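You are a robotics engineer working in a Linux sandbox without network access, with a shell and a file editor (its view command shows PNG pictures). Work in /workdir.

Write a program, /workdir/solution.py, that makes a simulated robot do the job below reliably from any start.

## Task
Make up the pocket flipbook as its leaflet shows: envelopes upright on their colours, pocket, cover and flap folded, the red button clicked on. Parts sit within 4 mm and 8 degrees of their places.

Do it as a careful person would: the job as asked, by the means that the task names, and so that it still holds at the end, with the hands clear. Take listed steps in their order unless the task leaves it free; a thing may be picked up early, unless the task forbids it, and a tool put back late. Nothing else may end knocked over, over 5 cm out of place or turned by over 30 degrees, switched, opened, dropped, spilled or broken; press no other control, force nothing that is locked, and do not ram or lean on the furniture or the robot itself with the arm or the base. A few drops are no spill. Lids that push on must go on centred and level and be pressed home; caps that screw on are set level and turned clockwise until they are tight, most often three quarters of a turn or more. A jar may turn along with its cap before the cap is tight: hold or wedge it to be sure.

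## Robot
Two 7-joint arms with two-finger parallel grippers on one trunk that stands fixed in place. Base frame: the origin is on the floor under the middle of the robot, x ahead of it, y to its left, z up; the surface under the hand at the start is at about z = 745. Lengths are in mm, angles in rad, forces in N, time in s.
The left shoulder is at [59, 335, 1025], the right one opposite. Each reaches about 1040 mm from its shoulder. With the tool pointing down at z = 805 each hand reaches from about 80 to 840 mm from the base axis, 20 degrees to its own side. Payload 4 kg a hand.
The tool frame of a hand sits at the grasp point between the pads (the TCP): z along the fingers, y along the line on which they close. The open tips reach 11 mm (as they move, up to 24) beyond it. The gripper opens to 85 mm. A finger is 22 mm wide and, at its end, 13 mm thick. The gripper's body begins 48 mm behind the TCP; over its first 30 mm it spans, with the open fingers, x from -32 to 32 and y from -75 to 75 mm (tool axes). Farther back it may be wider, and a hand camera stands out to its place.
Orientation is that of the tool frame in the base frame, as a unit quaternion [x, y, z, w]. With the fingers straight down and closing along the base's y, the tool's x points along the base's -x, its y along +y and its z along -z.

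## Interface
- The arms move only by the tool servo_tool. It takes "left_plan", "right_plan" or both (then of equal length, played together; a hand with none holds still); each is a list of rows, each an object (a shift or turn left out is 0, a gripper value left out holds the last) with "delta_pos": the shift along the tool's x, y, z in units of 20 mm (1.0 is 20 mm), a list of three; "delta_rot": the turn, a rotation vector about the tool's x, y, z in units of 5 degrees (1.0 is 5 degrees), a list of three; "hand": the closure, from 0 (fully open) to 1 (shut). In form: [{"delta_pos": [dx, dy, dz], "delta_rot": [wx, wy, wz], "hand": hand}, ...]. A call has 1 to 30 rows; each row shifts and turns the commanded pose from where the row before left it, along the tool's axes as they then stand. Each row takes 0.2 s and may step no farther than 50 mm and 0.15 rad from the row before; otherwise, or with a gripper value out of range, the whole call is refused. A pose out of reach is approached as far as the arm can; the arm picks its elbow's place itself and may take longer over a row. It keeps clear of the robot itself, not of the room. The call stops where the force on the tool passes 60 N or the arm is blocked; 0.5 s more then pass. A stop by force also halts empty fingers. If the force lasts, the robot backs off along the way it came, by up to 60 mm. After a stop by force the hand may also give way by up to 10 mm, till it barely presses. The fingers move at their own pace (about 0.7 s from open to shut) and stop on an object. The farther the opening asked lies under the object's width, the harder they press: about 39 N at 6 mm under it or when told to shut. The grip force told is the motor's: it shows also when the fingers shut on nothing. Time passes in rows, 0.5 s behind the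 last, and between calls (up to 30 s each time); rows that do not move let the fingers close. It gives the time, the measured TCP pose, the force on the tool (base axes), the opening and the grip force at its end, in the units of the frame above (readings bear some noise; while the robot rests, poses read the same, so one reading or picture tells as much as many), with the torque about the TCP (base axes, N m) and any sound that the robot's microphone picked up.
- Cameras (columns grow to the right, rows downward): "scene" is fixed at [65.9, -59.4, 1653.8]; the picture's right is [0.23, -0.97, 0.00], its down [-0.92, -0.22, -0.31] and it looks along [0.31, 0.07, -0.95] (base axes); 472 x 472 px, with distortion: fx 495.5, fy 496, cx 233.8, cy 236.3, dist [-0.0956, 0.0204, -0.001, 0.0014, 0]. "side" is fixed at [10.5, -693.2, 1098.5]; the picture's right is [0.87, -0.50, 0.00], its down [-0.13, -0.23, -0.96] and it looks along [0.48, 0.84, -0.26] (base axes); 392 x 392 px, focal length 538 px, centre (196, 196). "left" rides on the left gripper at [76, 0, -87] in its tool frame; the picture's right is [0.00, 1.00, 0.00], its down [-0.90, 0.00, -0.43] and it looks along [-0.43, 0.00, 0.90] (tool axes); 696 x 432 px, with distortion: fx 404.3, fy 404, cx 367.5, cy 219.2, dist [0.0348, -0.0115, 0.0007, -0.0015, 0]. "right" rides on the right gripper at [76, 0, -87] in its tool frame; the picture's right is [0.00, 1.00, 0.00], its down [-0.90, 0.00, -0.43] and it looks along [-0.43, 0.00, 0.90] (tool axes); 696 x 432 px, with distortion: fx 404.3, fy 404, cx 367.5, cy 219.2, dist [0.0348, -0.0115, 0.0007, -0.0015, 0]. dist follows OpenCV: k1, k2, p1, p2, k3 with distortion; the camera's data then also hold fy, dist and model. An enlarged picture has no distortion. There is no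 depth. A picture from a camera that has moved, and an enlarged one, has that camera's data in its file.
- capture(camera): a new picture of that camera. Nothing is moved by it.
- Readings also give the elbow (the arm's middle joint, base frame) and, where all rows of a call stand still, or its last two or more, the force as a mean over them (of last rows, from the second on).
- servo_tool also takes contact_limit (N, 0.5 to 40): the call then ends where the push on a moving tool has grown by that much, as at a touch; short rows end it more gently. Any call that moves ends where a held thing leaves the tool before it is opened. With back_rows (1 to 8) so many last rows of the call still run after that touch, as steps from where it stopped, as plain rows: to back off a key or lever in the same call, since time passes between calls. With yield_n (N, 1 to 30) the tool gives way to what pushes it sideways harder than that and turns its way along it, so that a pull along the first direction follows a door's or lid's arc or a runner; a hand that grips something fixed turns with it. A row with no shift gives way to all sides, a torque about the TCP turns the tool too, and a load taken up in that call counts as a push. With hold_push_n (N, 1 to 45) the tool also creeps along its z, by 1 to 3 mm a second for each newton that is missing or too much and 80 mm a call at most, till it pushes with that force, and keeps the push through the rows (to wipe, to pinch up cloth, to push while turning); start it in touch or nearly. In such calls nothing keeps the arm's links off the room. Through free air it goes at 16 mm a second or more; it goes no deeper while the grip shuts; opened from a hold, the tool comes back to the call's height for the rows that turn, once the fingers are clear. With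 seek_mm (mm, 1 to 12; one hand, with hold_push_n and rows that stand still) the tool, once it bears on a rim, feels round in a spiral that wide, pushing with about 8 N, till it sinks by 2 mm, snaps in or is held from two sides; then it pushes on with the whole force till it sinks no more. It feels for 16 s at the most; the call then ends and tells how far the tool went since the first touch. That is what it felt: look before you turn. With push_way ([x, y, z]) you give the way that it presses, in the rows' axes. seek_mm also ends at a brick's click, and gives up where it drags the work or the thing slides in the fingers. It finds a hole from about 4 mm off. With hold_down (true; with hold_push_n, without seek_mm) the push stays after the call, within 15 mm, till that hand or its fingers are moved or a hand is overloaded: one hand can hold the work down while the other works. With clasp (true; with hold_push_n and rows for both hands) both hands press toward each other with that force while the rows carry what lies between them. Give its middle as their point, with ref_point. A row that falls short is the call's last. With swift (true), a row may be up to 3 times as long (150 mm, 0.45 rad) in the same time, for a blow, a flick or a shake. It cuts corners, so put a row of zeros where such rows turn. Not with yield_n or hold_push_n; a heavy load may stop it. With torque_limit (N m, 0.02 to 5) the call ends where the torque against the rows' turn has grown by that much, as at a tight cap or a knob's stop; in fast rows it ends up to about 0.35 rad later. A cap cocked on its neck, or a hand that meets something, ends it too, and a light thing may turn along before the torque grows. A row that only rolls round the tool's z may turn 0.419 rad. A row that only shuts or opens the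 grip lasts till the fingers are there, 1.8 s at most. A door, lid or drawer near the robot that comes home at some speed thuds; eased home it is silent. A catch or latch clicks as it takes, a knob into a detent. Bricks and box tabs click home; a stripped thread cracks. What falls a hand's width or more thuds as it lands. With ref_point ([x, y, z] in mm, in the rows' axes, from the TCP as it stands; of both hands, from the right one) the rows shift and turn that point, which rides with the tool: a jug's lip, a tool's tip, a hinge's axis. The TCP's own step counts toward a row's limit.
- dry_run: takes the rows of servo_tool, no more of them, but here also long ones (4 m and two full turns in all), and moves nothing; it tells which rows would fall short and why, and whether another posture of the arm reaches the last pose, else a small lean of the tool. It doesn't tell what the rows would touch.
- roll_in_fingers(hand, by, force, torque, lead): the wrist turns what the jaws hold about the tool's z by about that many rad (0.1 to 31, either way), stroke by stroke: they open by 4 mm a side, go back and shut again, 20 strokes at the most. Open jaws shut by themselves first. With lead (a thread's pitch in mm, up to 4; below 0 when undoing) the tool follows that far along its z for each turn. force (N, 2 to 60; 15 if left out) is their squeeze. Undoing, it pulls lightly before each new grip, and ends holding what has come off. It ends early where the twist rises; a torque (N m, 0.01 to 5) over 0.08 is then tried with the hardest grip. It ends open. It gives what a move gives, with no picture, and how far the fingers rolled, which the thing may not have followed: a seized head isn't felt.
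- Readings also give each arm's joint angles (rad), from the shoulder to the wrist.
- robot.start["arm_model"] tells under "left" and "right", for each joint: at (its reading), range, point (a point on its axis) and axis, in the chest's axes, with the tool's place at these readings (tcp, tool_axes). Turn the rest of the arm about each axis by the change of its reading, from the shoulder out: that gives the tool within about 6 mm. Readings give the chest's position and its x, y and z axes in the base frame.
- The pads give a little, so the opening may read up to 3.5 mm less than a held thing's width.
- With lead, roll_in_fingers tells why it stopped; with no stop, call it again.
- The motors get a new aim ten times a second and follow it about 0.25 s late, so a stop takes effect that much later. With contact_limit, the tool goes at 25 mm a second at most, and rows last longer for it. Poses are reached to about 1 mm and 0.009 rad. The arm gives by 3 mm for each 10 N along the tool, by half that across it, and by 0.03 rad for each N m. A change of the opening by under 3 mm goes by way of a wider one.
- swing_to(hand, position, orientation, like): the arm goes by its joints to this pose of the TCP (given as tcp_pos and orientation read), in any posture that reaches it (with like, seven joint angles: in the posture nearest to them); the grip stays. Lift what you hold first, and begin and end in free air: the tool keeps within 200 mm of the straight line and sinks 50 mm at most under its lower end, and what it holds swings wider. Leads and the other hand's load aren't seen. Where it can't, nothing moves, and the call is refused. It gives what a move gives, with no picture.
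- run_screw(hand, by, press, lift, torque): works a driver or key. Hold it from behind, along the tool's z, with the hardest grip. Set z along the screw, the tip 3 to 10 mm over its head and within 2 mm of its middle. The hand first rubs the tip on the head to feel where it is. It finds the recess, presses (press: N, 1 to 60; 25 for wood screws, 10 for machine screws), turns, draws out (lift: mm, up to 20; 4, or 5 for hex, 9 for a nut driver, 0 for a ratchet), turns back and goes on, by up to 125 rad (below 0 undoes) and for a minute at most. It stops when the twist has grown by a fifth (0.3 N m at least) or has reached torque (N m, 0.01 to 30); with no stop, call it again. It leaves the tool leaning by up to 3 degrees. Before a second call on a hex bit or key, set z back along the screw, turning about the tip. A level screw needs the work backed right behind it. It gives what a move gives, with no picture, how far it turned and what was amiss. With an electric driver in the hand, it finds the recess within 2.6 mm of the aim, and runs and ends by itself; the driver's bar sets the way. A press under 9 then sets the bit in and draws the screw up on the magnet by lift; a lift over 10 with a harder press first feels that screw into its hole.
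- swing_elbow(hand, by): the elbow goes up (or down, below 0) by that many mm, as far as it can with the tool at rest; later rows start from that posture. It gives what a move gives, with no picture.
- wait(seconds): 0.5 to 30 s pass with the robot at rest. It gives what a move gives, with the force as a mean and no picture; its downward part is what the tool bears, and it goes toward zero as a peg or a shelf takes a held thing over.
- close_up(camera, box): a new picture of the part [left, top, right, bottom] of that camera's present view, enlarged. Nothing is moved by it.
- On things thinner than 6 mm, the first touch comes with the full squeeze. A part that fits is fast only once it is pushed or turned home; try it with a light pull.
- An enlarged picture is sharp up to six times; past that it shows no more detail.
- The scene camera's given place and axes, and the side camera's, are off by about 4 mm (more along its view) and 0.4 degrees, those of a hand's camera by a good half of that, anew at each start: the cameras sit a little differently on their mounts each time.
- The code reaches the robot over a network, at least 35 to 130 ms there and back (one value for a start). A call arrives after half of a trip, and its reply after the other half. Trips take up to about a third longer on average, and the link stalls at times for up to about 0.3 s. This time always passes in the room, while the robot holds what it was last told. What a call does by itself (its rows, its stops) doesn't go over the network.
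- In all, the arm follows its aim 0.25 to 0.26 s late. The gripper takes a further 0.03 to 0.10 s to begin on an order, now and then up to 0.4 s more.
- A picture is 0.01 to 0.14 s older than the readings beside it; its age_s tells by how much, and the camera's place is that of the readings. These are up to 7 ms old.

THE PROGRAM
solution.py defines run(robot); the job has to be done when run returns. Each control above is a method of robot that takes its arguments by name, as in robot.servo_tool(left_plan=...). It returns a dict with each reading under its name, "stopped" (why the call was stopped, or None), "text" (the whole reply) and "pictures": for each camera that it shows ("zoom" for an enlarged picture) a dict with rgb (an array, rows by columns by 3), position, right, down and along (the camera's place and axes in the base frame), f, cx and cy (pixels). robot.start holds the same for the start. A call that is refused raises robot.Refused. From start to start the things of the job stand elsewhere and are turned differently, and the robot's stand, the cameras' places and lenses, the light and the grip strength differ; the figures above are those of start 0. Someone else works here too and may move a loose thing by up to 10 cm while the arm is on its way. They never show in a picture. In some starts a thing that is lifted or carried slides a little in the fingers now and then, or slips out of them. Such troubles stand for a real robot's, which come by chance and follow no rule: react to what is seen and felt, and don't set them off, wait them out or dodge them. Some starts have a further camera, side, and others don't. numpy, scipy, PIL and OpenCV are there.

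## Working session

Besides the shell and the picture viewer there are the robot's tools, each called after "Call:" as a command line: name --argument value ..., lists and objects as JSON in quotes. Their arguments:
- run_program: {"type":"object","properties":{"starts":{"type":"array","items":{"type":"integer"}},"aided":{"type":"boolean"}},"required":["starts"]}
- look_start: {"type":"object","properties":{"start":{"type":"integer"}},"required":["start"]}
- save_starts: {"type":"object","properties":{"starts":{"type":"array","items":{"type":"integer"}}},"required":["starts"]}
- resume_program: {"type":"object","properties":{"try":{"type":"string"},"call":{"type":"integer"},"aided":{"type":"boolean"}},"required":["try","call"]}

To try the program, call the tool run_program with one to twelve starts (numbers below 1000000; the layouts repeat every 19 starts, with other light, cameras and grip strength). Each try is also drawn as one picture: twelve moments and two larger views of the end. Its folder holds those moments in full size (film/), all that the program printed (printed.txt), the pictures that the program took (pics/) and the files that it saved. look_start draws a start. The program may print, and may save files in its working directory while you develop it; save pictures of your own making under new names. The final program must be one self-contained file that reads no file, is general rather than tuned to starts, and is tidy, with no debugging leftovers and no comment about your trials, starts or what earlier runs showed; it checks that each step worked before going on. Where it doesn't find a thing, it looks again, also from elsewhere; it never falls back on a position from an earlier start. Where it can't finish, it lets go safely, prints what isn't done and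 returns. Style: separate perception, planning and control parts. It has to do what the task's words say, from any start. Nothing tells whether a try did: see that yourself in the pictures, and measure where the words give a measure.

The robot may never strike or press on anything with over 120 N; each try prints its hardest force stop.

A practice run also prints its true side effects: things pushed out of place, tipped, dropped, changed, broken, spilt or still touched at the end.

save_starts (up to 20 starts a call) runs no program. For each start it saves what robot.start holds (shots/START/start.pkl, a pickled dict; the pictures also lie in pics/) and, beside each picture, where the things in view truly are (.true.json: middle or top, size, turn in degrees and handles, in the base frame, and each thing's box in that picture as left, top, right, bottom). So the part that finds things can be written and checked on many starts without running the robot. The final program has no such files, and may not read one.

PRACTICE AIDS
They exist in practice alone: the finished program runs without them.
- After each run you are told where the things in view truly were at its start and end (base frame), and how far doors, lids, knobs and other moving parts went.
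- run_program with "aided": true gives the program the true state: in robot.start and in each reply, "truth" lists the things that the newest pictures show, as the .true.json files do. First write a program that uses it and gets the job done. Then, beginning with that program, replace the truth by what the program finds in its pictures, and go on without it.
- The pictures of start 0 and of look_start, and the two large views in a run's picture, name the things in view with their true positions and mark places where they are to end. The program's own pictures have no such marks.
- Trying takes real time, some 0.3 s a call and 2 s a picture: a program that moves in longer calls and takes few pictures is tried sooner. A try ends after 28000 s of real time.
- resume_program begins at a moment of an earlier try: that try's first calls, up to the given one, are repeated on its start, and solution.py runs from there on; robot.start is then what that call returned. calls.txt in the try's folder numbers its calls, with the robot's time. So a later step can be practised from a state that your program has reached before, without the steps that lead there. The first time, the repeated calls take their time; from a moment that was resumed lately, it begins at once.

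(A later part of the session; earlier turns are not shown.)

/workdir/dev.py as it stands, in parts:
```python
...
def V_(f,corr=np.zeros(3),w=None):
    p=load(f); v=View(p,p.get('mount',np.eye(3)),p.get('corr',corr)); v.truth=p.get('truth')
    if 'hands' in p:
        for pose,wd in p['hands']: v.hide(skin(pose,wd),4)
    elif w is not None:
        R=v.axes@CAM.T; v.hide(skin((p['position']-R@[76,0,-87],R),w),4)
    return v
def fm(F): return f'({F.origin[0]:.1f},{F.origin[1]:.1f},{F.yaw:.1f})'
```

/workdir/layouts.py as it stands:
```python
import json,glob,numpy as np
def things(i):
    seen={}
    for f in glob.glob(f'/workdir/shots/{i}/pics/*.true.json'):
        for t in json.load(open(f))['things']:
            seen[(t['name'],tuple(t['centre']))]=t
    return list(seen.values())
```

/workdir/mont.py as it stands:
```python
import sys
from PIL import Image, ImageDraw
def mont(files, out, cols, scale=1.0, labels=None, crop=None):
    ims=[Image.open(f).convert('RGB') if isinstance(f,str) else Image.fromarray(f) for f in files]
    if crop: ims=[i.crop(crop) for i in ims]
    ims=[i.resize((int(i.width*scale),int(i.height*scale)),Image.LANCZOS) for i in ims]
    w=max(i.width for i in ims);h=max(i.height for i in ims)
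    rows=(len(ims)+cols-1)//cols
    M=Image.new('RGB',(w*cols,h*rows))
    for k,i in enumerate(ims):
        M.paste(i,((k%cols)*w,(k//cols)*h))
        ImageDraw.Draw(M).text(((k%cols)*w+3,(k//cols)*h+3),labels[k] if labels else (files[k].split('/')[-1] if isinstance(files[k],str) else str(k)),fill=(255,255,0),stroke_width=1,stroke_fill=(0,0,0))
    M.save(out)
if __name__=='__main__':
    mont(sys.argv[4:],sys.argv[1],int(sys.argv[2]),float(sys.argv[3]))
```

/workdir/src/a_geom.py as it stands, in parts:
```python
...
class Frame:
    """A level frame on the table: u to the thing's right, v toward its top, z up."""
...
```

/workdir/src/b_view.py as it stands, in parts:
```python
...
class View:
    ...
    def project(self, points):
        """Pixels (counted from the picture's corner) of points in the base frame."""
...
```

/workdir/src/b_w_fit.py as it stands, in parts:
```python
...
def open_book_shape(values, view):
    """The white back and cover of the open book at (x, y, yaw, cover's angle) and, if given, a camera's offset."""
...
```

```bash
cd /workdir; sed -n '1,135p' runs/049_start12/printed.txt | cut -c1-150
```

```text
== 0 finding the parts @call 0 t=0
 16 see red True (483.0,155.8,-87.1,h13) err [-0.2  0. ] 0.1
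 18 see cream True (397.7,150.9,-86.8,h13) err [-0.1 -0.7] -0.2
 21 see blue True (513.1,-234.7,-75.5,h13) err [0.5 0.8] 0.5
 23 see green True (430.0,-256.1,-75.6,h13) err [1.1 0.8] 0.6
 26 see button True (338.6,53.3,0.0,h0) err [-0.6 -0.3] -123.0
 corr {'left': array([-1.3,  3.6,  4.5]), 'right': array([ 0. , -2.8,  1.3]), 'scene': array([ 9., -6.,  0.])} book (480.6,-28.3,-108.7,h0) leaflet (6
== 1 making room @call 26 t=107
 book_place [0. 0.] 0 -90 0.0
 button_place [ -31.7 -160.7] [-85.  85.]
 27 travel<reach_for l grip  [ -30.3 -160.2  125.6] F [-1. -1.  0.] w28.6/0
 29 see button True (338.1,53.5,0.0,h0) err [-0.1 -0.5] -123.0
 35 take<move_button l grip  [ -30.8 -161.     4.7] F [1. 1. 1.] w17.7/22
 37 move_button<make_room l follow False [-84.5  84.2  11.6] F [-0. -0.  1.] w17.7/22
 38 move_button<make_room l touch True [-85.1  86.    4.7] F [ 0. -1. -0.] w17.7/22
 39 release<move_button l grip  [-85.1  85.9   5.4] F [-0.  0.  1.] w29.0/0
 41 travel<view_of l grip  [-84.9  86.1  62.9] F [-1. -0. -0.] w85.1/0
 43 see button True (589.1,25.1,0.0,h0) err [-0.1 -0.1] -123.0
 book_place [0. 0.] 0 -90 0.0
 button_place [-85.3  85.7] None
== 2 the red envelope @call 43 t=132
 44 travel<reach_for l grip  [-84.6  84.8 133.7] F [-0. -0.  0.] w72.9/0
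 46 see red True (483.1,156.2,-87.0,h13) err [ 0.2 -0.1] 0.0
 51 take<put_envelope l grip  [-175.9  -56.8   11.5] F [-1. -0.  1.] w62.0/8
 53 lay_envelope<put_envelope l follow False [-94.1  28.9  33.1] F [-0.  0.  0.] w62.0/8
 54 book True (476.2,-25.3,-109.0,h0) 6.0 err [1.9 5.7] 0.0
   snowflake [-1.4  0.4  0. ]
 60 lay_envelope<put_envelope l touch True [-92.2  30.9   1.5] F [0. 0. 1.] w62.0/9
 61 release<lay_envelope l grip  [-91.5  31.2   3.2] F [-0.  0.  1.] w68.6/0
 63 book True (482.3,-27.8,-108.8,h0) 1.3 err [ 1.6 -0.8] -0.2
   snowflake [ 0.2 -5.4  0. ]
 64 travel<reach_for l grip  [-91.4  26.6  49.4] F [ 0.  0. -0.] w73.5/0
 66 see red True (536.9,51.8,-109.3,h3) err [ 0.1 -1. ] 0.3
 68 see red True (536.7,52.1,-109.2,h3) err [ 0.3 -0.7] 0.2
 75 take<put_envelope l grip  [-92.9  26.    1.6] F [1. 0. 0.] w62.0/9
 77 lay_envelope<put_envelope l follow False [-93.1  31.9  30.7] F [ 0. -0.  0.] w62.0/9
 78 book False (482.3,-27.8,-108.8,h0) 1.3 err [0.6 5.2] -0.2
   snowflake [-1.2 -2.5  0. ]
 84 lay_envelope<put_envelope l touch True [-92.6  34.2   1.4] F [-1.  0.  1.] w62.0/9
 85 release<lay_envelope l grip  [-91.8  33.3   3.5] F [1. 1. 0.] w68.2/0
 87 book True (479.3,-27.2,-108.9,h0) 0.8 err [ 1.4 10.7] -0.1
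   snowflake [-0.   5.1  0. ]
 88 travel<reach_for l grip  [-93.2  35.9  51.1] F [0. 1. 0.] w73.7/0
 90 see red True (544.2,49.0,-109.3,h3) err [ 0.4 -1.1] 0.3
 92 see red True (544.3,49.0,-109.2,h3) err [ 0.4 -1.2] 0.2
 99 take<put_envelope l grip  [-92.6  36.3   1.4] F [ 0. -0.  2.] w62.1/9
 101 lay_envelope<put_envelope l follow False [-92.3  28.9  30.8] F [ 0. -0.  0.] w62.1/8
 102 book True (482.9,-29.0,-108.9,h0) 2.3 err [0.9 6.8] -0.1
   snowflake [-1. -2.  0.]
 106 lay_envelope<put_envelope l touch True [-91.2  32.5   1.7] F [-0.  0.  0.] w62.1/9
 107 release<lay_envelope l grip  [-91.8  33.5   3.5] F [-0. -1. -0.] w68.3/0
 109 book True (483.7,-29.3,-108.9,h0) 1.1 err [0.8 5.9] -0.1
   snowflake [1.1 0.4 0. ]
 110 press_envelope<put_envelope l grip  [-91.   33.3  42.6] F [ 1. -0. -1.] w0.0/17
 112 press_envelope<put_envelope l touch True [-93.   30.4   3.8] F [-1.  0. -0.] w0.0/12
 113 press_envelope<put_envelope l press  [-92.9  30.5   3.4] F [-1. -3. 10.] w0.0/12
== 3 the cream envelope @call 114 t=210
 115 travel<reach_for l grip  [-92.7  32.   55.9] F [ 0. -1.  1.] w74.2/0
 117 see cream True (397.6,151.2,-86.9,h13) err [ 0.2 -0.6] -0.1
 124 take<put_envelope l grip  [-143.  -139.3   11.8] F [-0.  1. -1.] w62.0/8
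 126 lay_envelope<put_envelope l follow False [  1.5 -29.8  30.6] F [0. 0. 0.] w62.0/9
 127 book True (489.5,-32.0,-108.7,h0) 0.9 err [ 0.1 -0.5] -0.3
   snowflake [-0.9 -1.1  0. ]
 133 lay_envelope<put_envelope l touch True [  0.4 -30.1   1.5] F [0. 1. 0.] w62.0/8
 134 release<lay_envelope l grip  [  0.3 -30.1   3.2] F [-0. -1. -0.] w68.4/0
 136 book True (489.7,-33.1,-108.8,h0) 3.4 err [ 0.2 -0.7] 0.8
   snowflake [-1.1 -0.4  0. ]
 137 press_envelope<put_envelope l grip  [ -0.8 -29.6  43.3] F [-0. -0. -0.] w0.0/18
 139 press_envelope<put_envelope l touch True [  0.1 -31.8   3.9] F [-0. -1.  1.] w0.0/12
 140 press_envelope<put_envelope l press  [  0.1 -31.1   3.5] F [-1. -2.  9.] w0.0/12
== 4 the blue envelope @call 141 t=244
 144 travel<reach_for r grip  [427.  -23.5 260.5] F [-1. -0.  1.] w74.3/0
 146 see blue True (513.1,-234.9,-75.6,h13) err [0.4 0.8] 0.6
 152 take<put_envelope r grip  [183.4  86.9  12.2] F [-0. -0. -0.] w62.2/9
 154 lay_envelope<put_envelope r follow False [ 0.4 31.3 29.8] F [-0. -0. -0.] w62.2/9
 155 book True (488.9,-33.2,-108.5,h0) 4.1 err [-0.5  1. ] -0.5
   snowflake [ 0.  -1.3  0. ]
 161 lay_envelope<put_envelope r touch True [-0.8 33.2  1.6] F [-1. -1.  1.] w62.2/9
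 162 release<lay_envelope r grip  [-0.7 33.1  3.4] F [-1.  0.  0.] w68.3/0
 164 book True (485.9,-31.8,-108.6,h0) 9.1 err [-0.1  4.3] -0.4
   snowflake [-0.5  5.3  0. ]
 165 travel<reach_for r grip  [-0.8 36.3 53. ] F [ 1. -1.  0.] w73.8/0
 167 see blue True (517.4,-42.4,-108.6,h3) err [-0.9  4.6] -0.4
 169 see blue True (517.4,-42.5,-108.6,h3) err [-1.   4.5] -0.4
 175 take<put_envelope r grip  [-0.2 33.1  2.1] F [1. 1. 0.] w62.1/8
 177 lay_envelope<put_envelope r follow False [ 0.3 31.  29.5] F [-0.  0.  0.] w62.1/9
 178 book True (485.8,-32.1,-108.6,h0) 14.6 err [-0.5  4.2] -0.4
   snowflake [0.1 0.9 0. ]
 182 lay_envelope<put_envelope r touch True [-1.5 29.4  2. ] F [-0.  1.  0.] w62.1/8
 183 release<lay_envelope r grip  [-0.4 29.6  4. ] F [-0. -0.  0.] w69.1/0
 185 book True (482.9,-31.9,-108.7,h0) 12.2 err [-0.3  7.4] -0.3
   snowflake [-1.   4.3  0. ]
 186 travel<reach_for r grip  [-0.4 31.2 51.5] F [-1.  0.  1.] w74.3/0
 188 see blue True (516.8,-42.7,-108.8,h3) err [-0.1  1.2] -0.2
 190 see blue True (516.7,-43.0,-108.8,h3) err [-0.4  1.2] -0.2
 197 take<put_envelope r grip  [ 0.1 36.1  3.9] F [1. 0. 5.] w56.6/2
 198 take<put_envelope r grip  [ 0.1 36.   8.9] F [-1. -1.  1.] w74.0/0
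 201 see blue True (516.2,-44.3,-108.7,h3) err [-0.9  1.6] -0.3
 206 take<put_envelope r grip  [ 0.8 35.2  1.4] F [-0. -0.  1.] w61.8/8
 208 lay_envelope<put_envelope r follow False [ 0.7 31.4 29.5] F [1. 0. 0.] w61.8/8
 209 book True (478.8,-32.1,-108.7,h0) 15.5 err [ 0.4 10.9] -0.3
   snowflake [-0.2 -1.8  0. ]
 212 lay_envelope<put_envelope r touch True [ 0.4 33.2  5.3] F [-1. -0. -0.] w61.8/10
 213 release<lay_envelope r grip  [-0.1 31.7  7.4] F [ 0.  0. -0.] w68.5/0
 215 book True (480.5,-32.6,-109.3,h0) 12.9 err [0.1 7. ] 0.3
   snowflake [-0.   1.3  0. ]
 216 press_envelope<put_envelope r grip  [-0.9 29.  43.6] F [-1.  1.  1.] w0.0/18
 218 press_envelope<put_envelope r touch True [ 0.9 31.6  9.3] F [-1.  1.  1.] w0.0/18
 219 press_envelope<put_envelope r press  [-0.  31.7  8. ] F [ 0. -1.  8.] w0.0/11
== 5 the green envelope @call 220 t=333
 221 travel<reach_for r grip  [ 1.6 32.3 57.4] F [ 0.  1. -1.] w73.9/0
 223 see green True (429.6,-256.2,-75.5,h13) err [1.1 1.2] 0.5
 229 take<put_envelope r grip  [227.5  26.   12.3] F [-0.  0.  0.] w62.4/9
 231 lay_envelope<put_envelope r follow False [-93.2 -32.2  38.8] F [-0. -0.  1.] w62.4/8
 232 book True (485.6,-34.5,-109.3,h0) 5.1 err [0.  1.5] 0.3
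   snowflake [ 0.5 -0.2  0. ]
 238 lay_envelope<put_envelope r touch True [-93.2 -31.7   1.7] F [-0.  0.  0.] w62.4/8
 239 release<lay_envelope r grip  [-93.3 -31.7   3.3] F [-0.  0.  1.] w68.2/0
 241 book True (485.9,-34.2,-109.5,h0) 0.2 err [0.4 1.3] 0.5
   snowflake [ 0.2 -1.6  0. ]
 242 press_envelope<put_envelope r grip  [-92.9 -30.9  42.4] F [-0.  1. -0.] w0.2/18
 244 press_envelope<put_envelope r touch True [-93.3 -30.7   4. ] F [-0. -0.  0.] w0.2/12
 245 press_envelope<put_envelope r press  [-93.6 -30.7   3.6] F [ 2. -1.  9.] w0.2/12
== 6 the pocket @call 246 t=367
 247 travel<view_of r grip  [-93.  -30.1  60.6] F [ 0. -0.  1.] w85.3/0
 249 book True (486.2,-34.8,-109.4,h0) 0.8 err [-0.1  0.9] 0.4
 book_place [0. 0.] 0 -90 0.0
 button_place [-90.7  77.2] None
 253 hold<fold_pocket l touch True [-5.  35.3  7.7] F [ 1. -0.  1.] w0.0/18
   # touch g1 p20 s0 c4 w1 f22 [-0.1  0.9] 0.4 0
 256 hold<fold_pocket l press  [-4.4 35.7  2.6] F [-3. -4. 16.] w0.0/18
   # press g1 p20 s0 c4 w1 f22 [-0.1  0.9] 0.4 0
 259 travel<approach r grip  [424.6 -16.3 251.1] F [-0. -0. -0.] w0.0/17
 264 fold_pocket<run r touch True [  32.5 -108.5    3.1] F [-1. -1.  1.] w0.0/17
   # touch g1 p20 s0 c4 w1 f22 [-0.1  0.9] 0.4 0
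```

```bash
cd /workdir; cat > ov.py <<'EOF'
exec(open('/workdir/dev.py').read())
def truth_book(v):
    t=[t for t in v.truth if t['name']=='scored flipbook']; return Frame(*t[0]['centre'][:2],t[0]['yaw']) if t else None
def draw(v,pts,col,im=None):
    im=v.rgb.astype(np.uint8).copy() if im is None else im
    for p in v.project(np.atleast_2d(pts)): cv2.circle(im,(int(p[0]*16-8),int(p[1]*16-8)),14,col,-1,cv2.LINE_AA,4)
    return im
EOF
python - <<'EOF'
exec(open('/workdir/ov.py').read())
ims=[]
for n in ('v054_left','v063_left','v127_left','v155_right','v164_right','v185_right'):
    v=V_('runs/049_start12/'+n); b=truth_book(v); print(n,fm(b))
    ims.append(draw(v,open_book_shape([*b.origin[:2],b.yaw,5],v)[0],(255,0,255)))
mont(ims,'view/m.png',2,1.0)
EOF
```

```text
v054_left (481.0,-29.0,-109.0)
v063_left (481.0,-29.0,-109.0)
v127_left (489.0,-32.0,-109.0)
v155_right (490.0,-33.0,-109.0)
v164_right (490.0,-33.0,-109.0)
v185_right (490.0,-34.0,-109.0)
```

View /workdir/view/m.png

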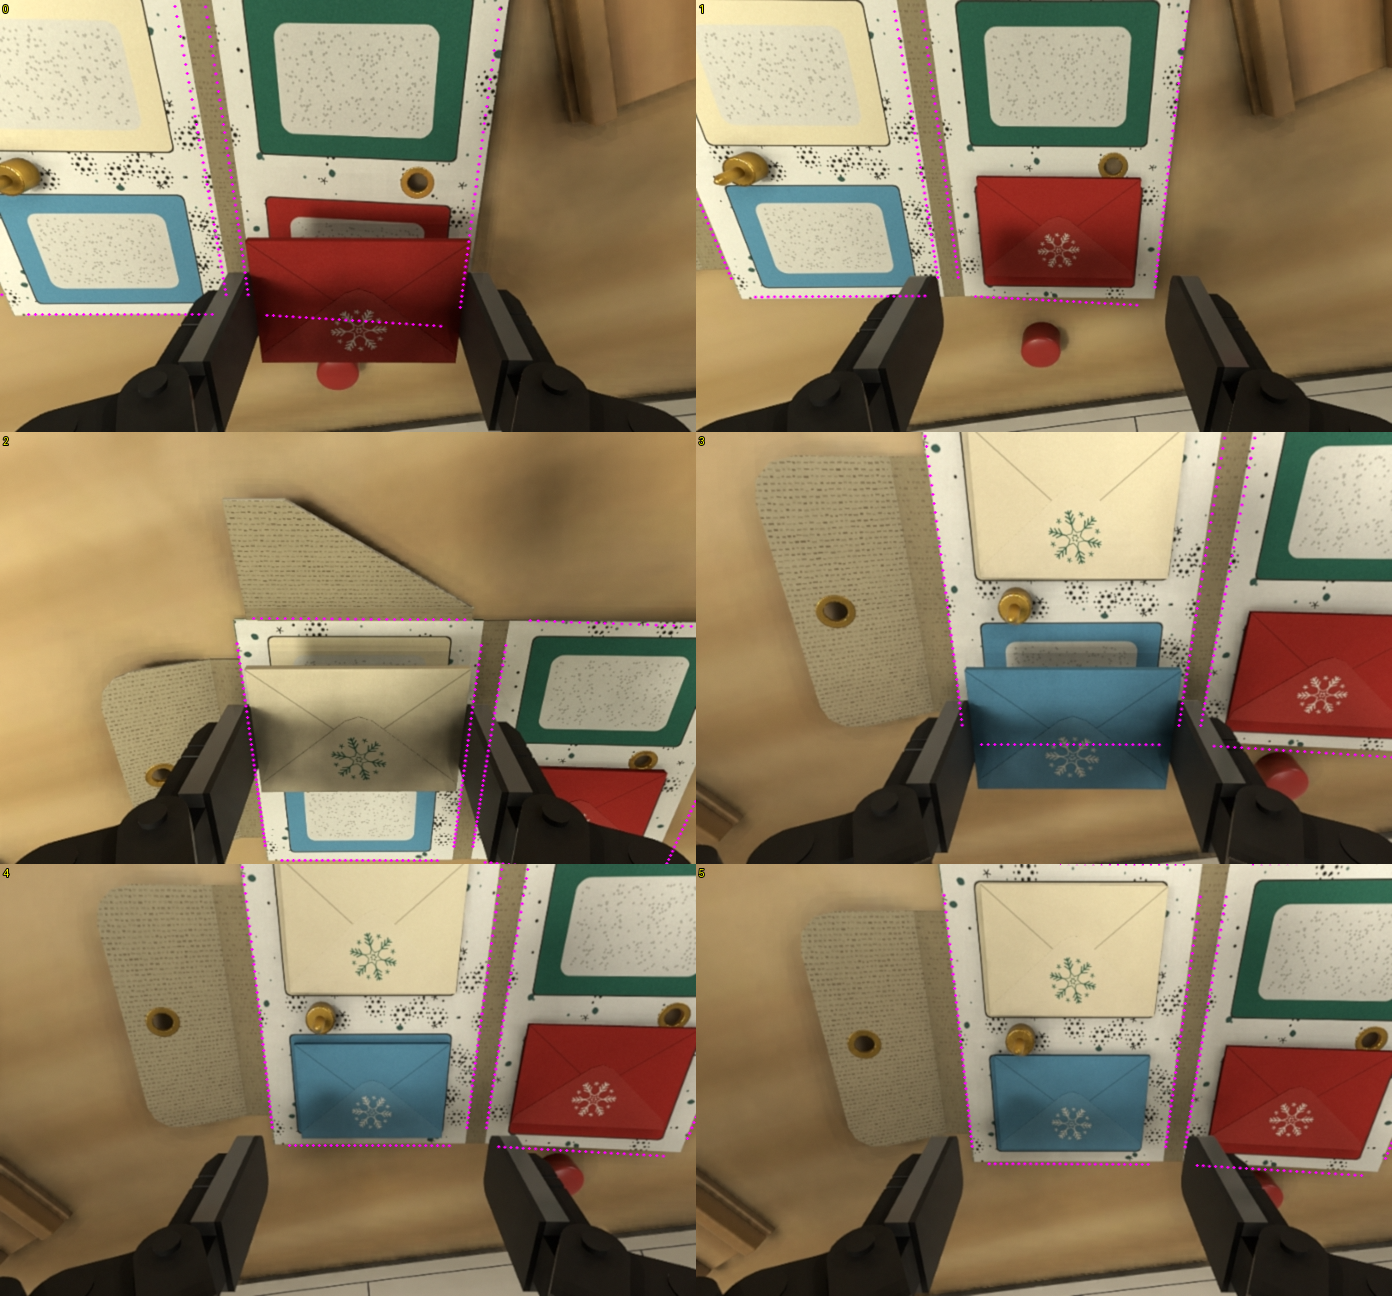

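```bash
cd /workdir; python - <<'EOF'
exec(open('/workdir/ov.py').read())
ims=[]
for n in ('v066_left','v078_left','v087_left','v102_left','v109_left','v249_right'):
    v=V_('runs/049_start12/'+n); b=truth_book(v); print(n,fm(b),[(t['name'][-8:],t.get('now'),t['centre'],t['tilt']) for t in v.truth if 'cover' in t['name'] or 'hook' in t['name']])
    ims.append(draw(v,open_book_shape([*b.origin[:2],b.yaw,5],v)[0],(255,0,255)))
mont(ims,'view/m.png',3,0.75)
EOF
sed -n '136,200p' runs/049_start12/printed.txt | cut -c1-150
```

```text
 267 fold_pocket<run r press  [ 31.7 -98.8  18.5] F [ 0. -1.  0.] w0.0/18
   # press g10 p38 s0 c4 w1 f22 [-0.1  0.9] 0.4 0
 270 fold_pocket<run r follow False [ 28.1 -41.5  14.5] F [0. 0. 0.] w0.0/18
   # follow g8 p147 s0 c4 w1 f22 [-0.1  0.9] 0.4 0
 273 hold<fold_pocket r touch True [ 28.2 -40.9   9.4] F [-1. -0. -0.] w0.0/17
   # touch g16 p151 s0 c4 w1 f22 [-0.1  0.9] 0.4 0
 276 hold<fold_pocket r press  [ 28.3 -38.6   4.8] F [ 5.  2. 21.] w0.0/12
   # press g41 p138 s0 c4 w1 f22 [-0.1  0.9] 0.4 0
   # done6 g42 p137 s0 c4 w1 f22 [-0.1  0.9] 0.4 0
== 7 the cover @call 281 t=413
 283 travel<approach l grip  [-21.6  37.3  51.1] F [-0. -0.  0.] w63.7/0
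 286 crease<fold_cover l touch True [-109.1   28.7    5.6] F [0. 0. 0.] w63.7/0
   # touch g45 p134 s0 c4 w1 f22 [-0.1  0.9] 0.4 0
 289 crease<fold_cover l press  [-101.2   29.3    5.5] F [-4.  0.  0.] w65.3/2
   # press g45 p134 s0 c4 w1 f22 [-0.1  0.9] 0.4 0
 292 crease<fold_cover l press  [-31.6  29.1  84.1] F [-1. -0.  0.] w64.7/0
   # press g45 p134 s15 c67 w1 f22 [-0.1  0.9] 0.4 0
 296 fold_cover<run l follow False [-119.3   31.    21.2] F [-1. -0.  1.] w50.3/0
   # follow g46 p134 s1 c23 w1 f22 [-0.1  0.9] -0.6 0
 299 fold_cover<run l follow False [-54.   29.7  55.7] F [ 0. -1.  1.] w50.4/0
   # follow g46 p134 s11 c59 w1 f22 [-0.1  0.9] -0.6 0
 302 fold_cover<run l grip  [-53.4  29.5  52.6] F [-0. -1.  0.] w4.0/22
   # grip g46 p134 s14 c72 w1 f22 [-0.1  0.9] -0.6 0
 305 fold_cover<run l follow False [-38.4  29.   58.1] F [-1.  2. -1.] w4.0/22
   # follow g46 p134 s69 c30 w1 f22 [-0.1  0.9] 0.4 0
 310 hold<fold_cover r touch True [ 49.3 -39.7   2.6] F [2. 0. 2.] w0.0/18
   # touch g33 p136 s54 c44 w0 f22 [1.2 0.2] 0.4 1
 313 hold<fold_cover r press  [ 48.6 -39.4   1.5] F [ 3.  0. 13.] w0.0/17
   # press g33 p138 s60 c38 w-0 f22 [0.8 1.2] 0.4 0
 316 fold_cover<run l grip  [-38.4  29.2  60. ] F [ 0. -0. -0.] w40.1/0
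   # grip g33 p138 s48 c38 w-0 f22 [-0.1  0.9] 0.4 0
 320 fold_cover<run l follow False [-60.7  35.9  59.9] F [-0.  1. -0.] w0.1/17
   # follow g33 p138 s52 c40 w-0 f22 [-0.1  0.9] 0.4 0
 323 fold_cover<run l follow False [-5.7 35.3 22. ] F [ 0. -0.  0.] w0.1/17
   # follow g33 p138 s93 c71 w-0 f22 [-0.1  0.9] 0.4 0
 327 fold_cover<run r follow False [71.5 21.3 13.4] F [ 1.  0. -1.] w0.0/18
   # follow g28 p114 s94 c68 w0 f22 [ 3.4 -0. ] 0.4 0
 330 hold<fold_cover r touch True [70.5 21.   2.6] F [ 0. -0.  2.] w0.0/17
   # touch g28 p114 s94 c68 w-2 f2 [ 3.4 -0. ] 0.4 0
 333 hold<fold_cover r press  [70.5 21.1  1.6] F [ 5. -2. 15.] w0.0/12
   # press g28 p114 s95 c66 w-2 f2 [ 3.4 -0. ] 0.4 0
 336 fold_cover<run l follow True [-4.7 34.8 12.7] F [ 0. -0.  2.] w0.1/16
   # follow g33 p139 s100 c78 w-0 f0 [ 3.4 -0. ] 0.4 0
 339 seat<fold_cover l press  [-4.8 34.7 11.1] F [-0. -2.  7.] w0.1/16
   # press g33 p139 s100 c78 w0 f-0 [ 3.4 -0. ] 0.4 0
 342 fold_cover<run l press  [-4.9 35.1 10.4] F [-2. -3. 11.] w0.1/17
   # press g34 p139 s100 c78 w0 f-0 [ 3.4 -0. ] 0.4 0
   # done7 g34 p139 s100 c78 w0 f-0 [ 3.4 -0. ] 0.4 0
== 8 the flap @call 346 t=484
 349 travel<follow_pin r grip  [91.3 20.1 55.5] F [-0. -1. -0.] w50.7/0
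   find_pin [20.9  0.9 17.3] [('ipbook', array([4. , 1.2, 9. ])), ('button', array([-90.6,  77.1,   6. ]))]
 353 travel<approach r grip  [ 63.9 -13.4  80.7] F [-0. -0. -0.] w24.6/0
 356 crease<fold_flap r touch True [ 83.1 -22.6   3.1] F [0. 0. 1.] w24.6/0
   # touch g34 p139 s100 c78 w1 f7 [3.1 0.4] -0.6 0
 359 crease<fold_flap r press  [ 76.5 -22.2   3.1] F [ 6. -2.  2.] w25.7/3
   # press g34 p139 s100 c78 w1 f7 [0.8 0.6] -0.6 0
 362 crease<fold_flap r press  [ 54.8 -21.4  32.3] F [-0. -0. -0.] w24.3/1
   # press g34 p139 s100 c78 w13 f56 [0.5 1.6] -1.6 0
 365 fold_flap<run r follow False [ 79.9 -22.1  15.8] F [-1.  1. -1.] w36.7/0
   # follow g34 p139 s100 c78 w1 f25 [0.8 0.6] -1.6 0
 370 fold_flap<run r follow False [ 16.  -21.2  29.8] F [ 3. -1.  1.] w36.6/1
   # follow g34 p140 s99 c79 w84 f56 [1.8 1. ] -1.6 0
 374 travel<approach r grip  [ 38.5 -21.5  67.1] F [ 0. -0.  0.] w0.0/16
 382 fold_flap<run r follow True [ 33.7 -36.7  25.3] F [ 0. -0.  2.] w0.0/16
   # follow g34 p139 s99 c79 w85 f52 [1.8 1. ] -1.6 0Traceback (most recent call last):
  File "<stdin>", line 4, in <module>
KeyError: 'tilt'
```

View /workdir/view/m.png

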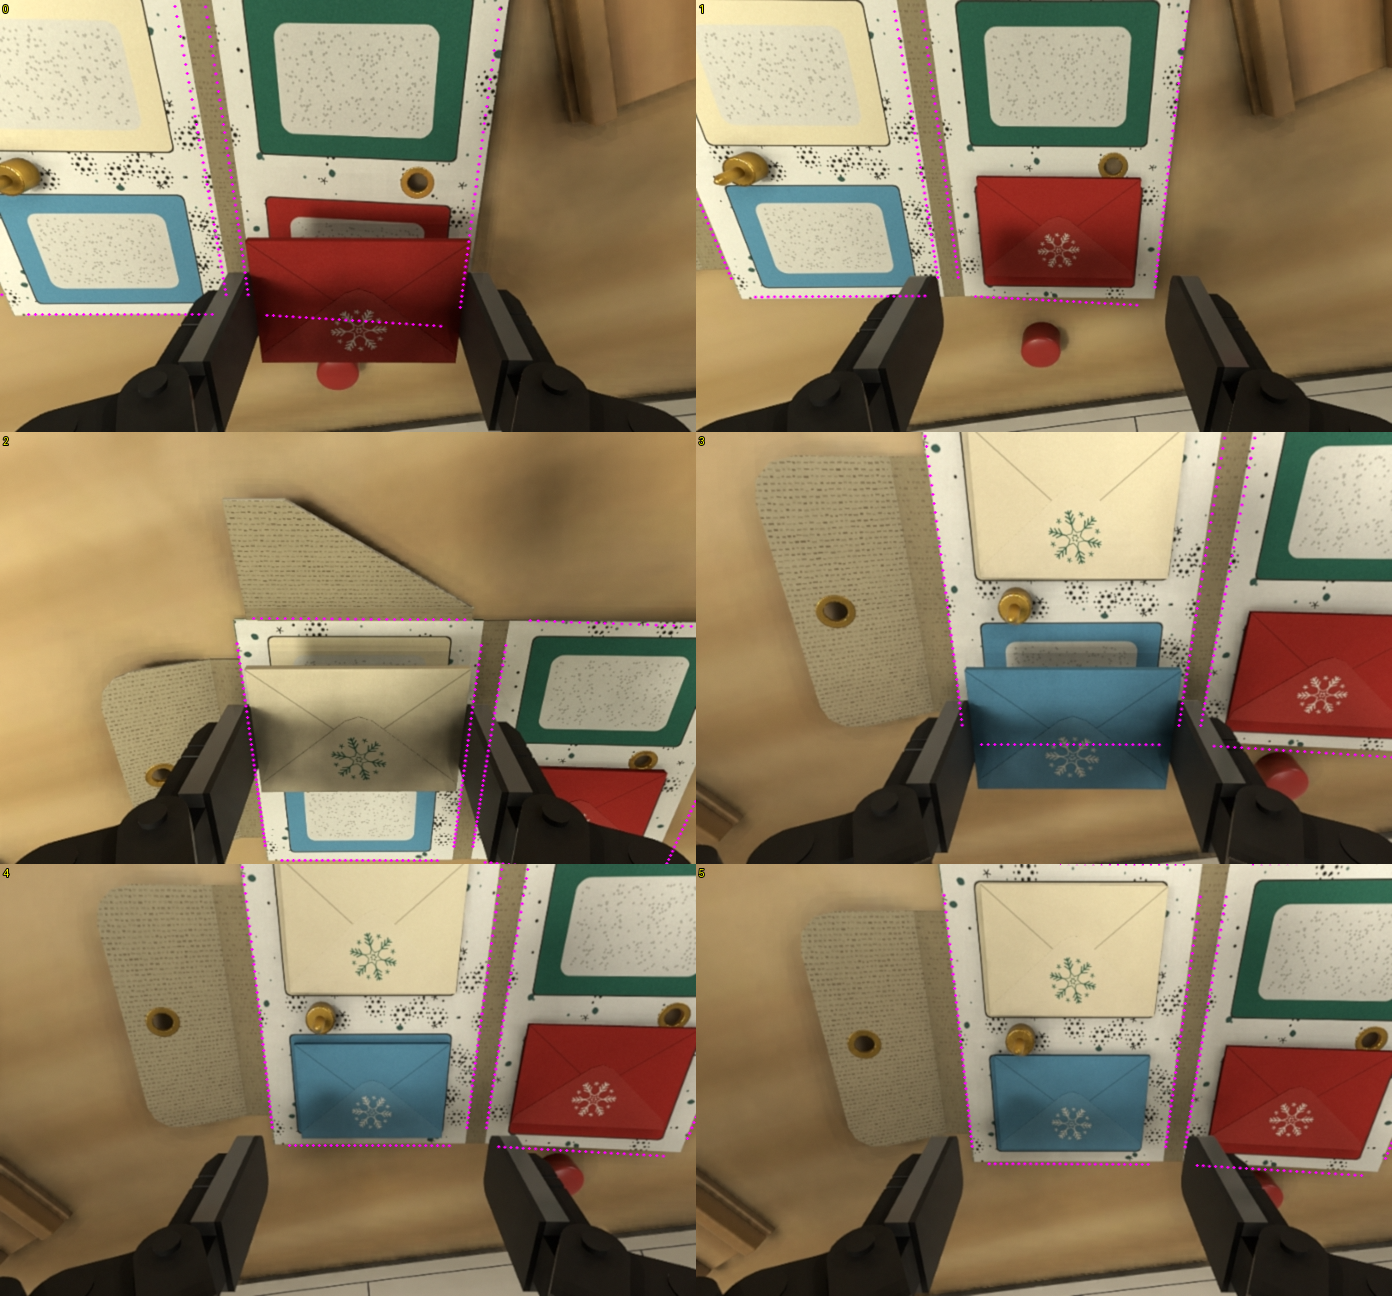

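```bash
cd /workdir; python - <<'EOF'
exec(open('/workdir/ov.py').read())
for n in ('v063_left','v066_left','v068_left','v078_left','v087_left','v102_left','v109_left'):
    v=V_('runs/049_start12/'+n); b=truth_book(v); print(n,fm(b),[(t['name'][-5:],t.get('now'),t['centre']) for t in v.truth if 'cover' in t['name'] or ('hook' in t['name'] and t['centre'][0]>500)])
EOF
ls runs/049_start12/i*.png | xargs -n1 basename | tr '\n' ' '
```

```text
v063_left (481.0,-29.0,-109.0) [('elope', None, [536.0, 52.0, 749.0]), ('elope', None, [514.0, -235.0, 759.0]), ('cover', 3.9, [511.0, 60.0, 747.0])]
v066_left (481.0,-29.0,-109.0) [('elope', None, [536.0, 52.0, 749.0]), ('elope', None, [514.0, -235.0, 759.0]), ('cover', 3.9, [511.0, 60.0, 747.0])]
v068_left (481.0,-29.0,-109.0) [('elope', None, [536.0, 52.0, 749.0]), ('elope', None, [514.0, -235.0, 759.0]), ('cover', 3.9, [511.0, 60.0, 747.0])]
v078_left (487.0,-30.0,-109.0) [('elope', None, [542.0, 50.0, 777.0]), ('elope', None, [514.0, -235.0, 759.0]), ('cover', 3.4, [517.0, 58.0, 775.0])]
v087_left (489.0,-32.0,-109.0) [('elope', None, [543.0, 49.0, 749.0]), ('elope', None, [514.0, -235.0, 759.0]), ('cover', 3.9, [519.0, 57.0, 747.0])]
v102_left (489.0,-32.0,-109.0) [('elope', None, [536.0, 51.0, 777.0]), ('elope', None, [514.0, -235.0, 759.0]), ('cover', 4.7, [519.0, 56.0, 748.0])]
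v109_left (489.0,-32.0,-109.0) [('elope', None, [543.0, 47.0, 749.0]), ('elope', None, [514.0, -235.0, 759.0]), ('cover', 4.0, [519.0, 56.0, 747.0])]
i254_touch_side.png i255_touch_scene.png i257_press_side.png i258_press_scene.png i265_touch_side.png i266_touch_scene.png i268_press_side.png i269_press_scene.png i271_follow_side.png i272_follow_scene.png i274_touch_side.png i275_touch_scene.png i277_press_side.png i278_press_scene.png i280_done6_side.png i281_done6_scene.png i287_touch_side.png i288_touch_scene.png i290_press_side.png i291_press_scene.png i293_press_side.png i294_press_scene.png i297_follow_side.png i298_follow_scene.png i300_follow_side.png i301_follow_scene.png i303_grip_side.png i304_grip_scene.png i306_follow_side.png i307_follow_scene.png i311_touch_side.png i312_touch_scene.png i314_press_side.png i315_press_scene.png i317_grip_side.png i318_grip_scene.png i321_follow_side.png i322_follow_scene.png i324_follow_side.png i325_follow_scene.png i328_follow_side.png i329_follow_scene.png i331_touch_side.png i332_touch_scene.png i334_press_side.png i335_press_scene.png i337_follow_side.png i338_follow_scene.png i340_press_side.png i341_press_scene.png i343_press_side.png i344_press_scene.png i345_done7_side.png i346_done7_scene.png i357_touch_side.png i358_touch_scene.png i360_press_side.png i361_press_scene.png i363_press_side.png i364_press_scene.png i366_follow_side.png i367_follow_scene.png i371_follow_side.png i372_follow_scene.png i383_follow_side.png i384_follow_scene.png i386_press_side.png i387_press_scene.png i389_press_side.png i390_press_scene.png i392_press_side.png i393_press_scene.png i395_press_side.png i396_press_scene.png i398_press_side.png i399_press_scene.png i401_press_side.png i402_press_scene.png i404_press_side.png i405_press_scene.png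 i406_failed_side.png i407_failed_scene.png 
```

```bash
cd /workdir; d=runs/049_start12; ls $d/v35*; python mont.py view/m.png 3 0.8 $d/i366_follow_side.png $d/i371_follow_side.png $d/i383_follow_side.png $d/i389_press_side.png $d/i404_press_side.png $d/v352_right.png; grep -n "stood\|let go\|sweep\|drag\|pressed" runs/043_start12/printed.txt
```

```text
runs/049_start12/v351_right.pkl
runs/049_start12/v351_right.png
runs/049_start12/v352_right.pkl
runs/049_start12/v352_right.png
3:stood g46 p132 s100 c80 w95 f48 [-0.5  2.1] -109.0 0 FL [-1.  0. 13.] FR [ 1. -1.  0.]
4:let go g46 p132 s100 c80 w47 f27 [-0.5  2.1] -109.0 0 FL [-0.  1. 13.] FR [-0. -0.  1.]
6:sweep (62, 100, 15) g46 p132 s100 c80 w68 f33 [-0.5  2.1] -109.0 0 FL [ 0.  0. 11.] FR [ 1.  0. -1.]
8:sweep (86, 140, 18) g46 p132 s100 c80 w95 f52 [-0.5  2.1] -109.0 0 FL [-0.  0. 12.] FR [ 0. -1. -0.]
10:sweep (95, 160, 21) g46 p132 s100 c80 w95 f71 [-0.5  2.1] -109.0 0 FL [-0. -1. 12.] FR [1. 1. 0.]
12:sweep (92, 185, 21) g46 p132 s100 c80 w95 f86 [-0.5  2.1] -109.0 0 FL [ 0. -1. 13.] FR [0. 0. 1.]
14:pressed g46 p132 s100 c80 w95 f86 [-0.5  2.1] -109.0 0 FL [-0.  0. 12.] FR [ 0. -0.  6.]
```

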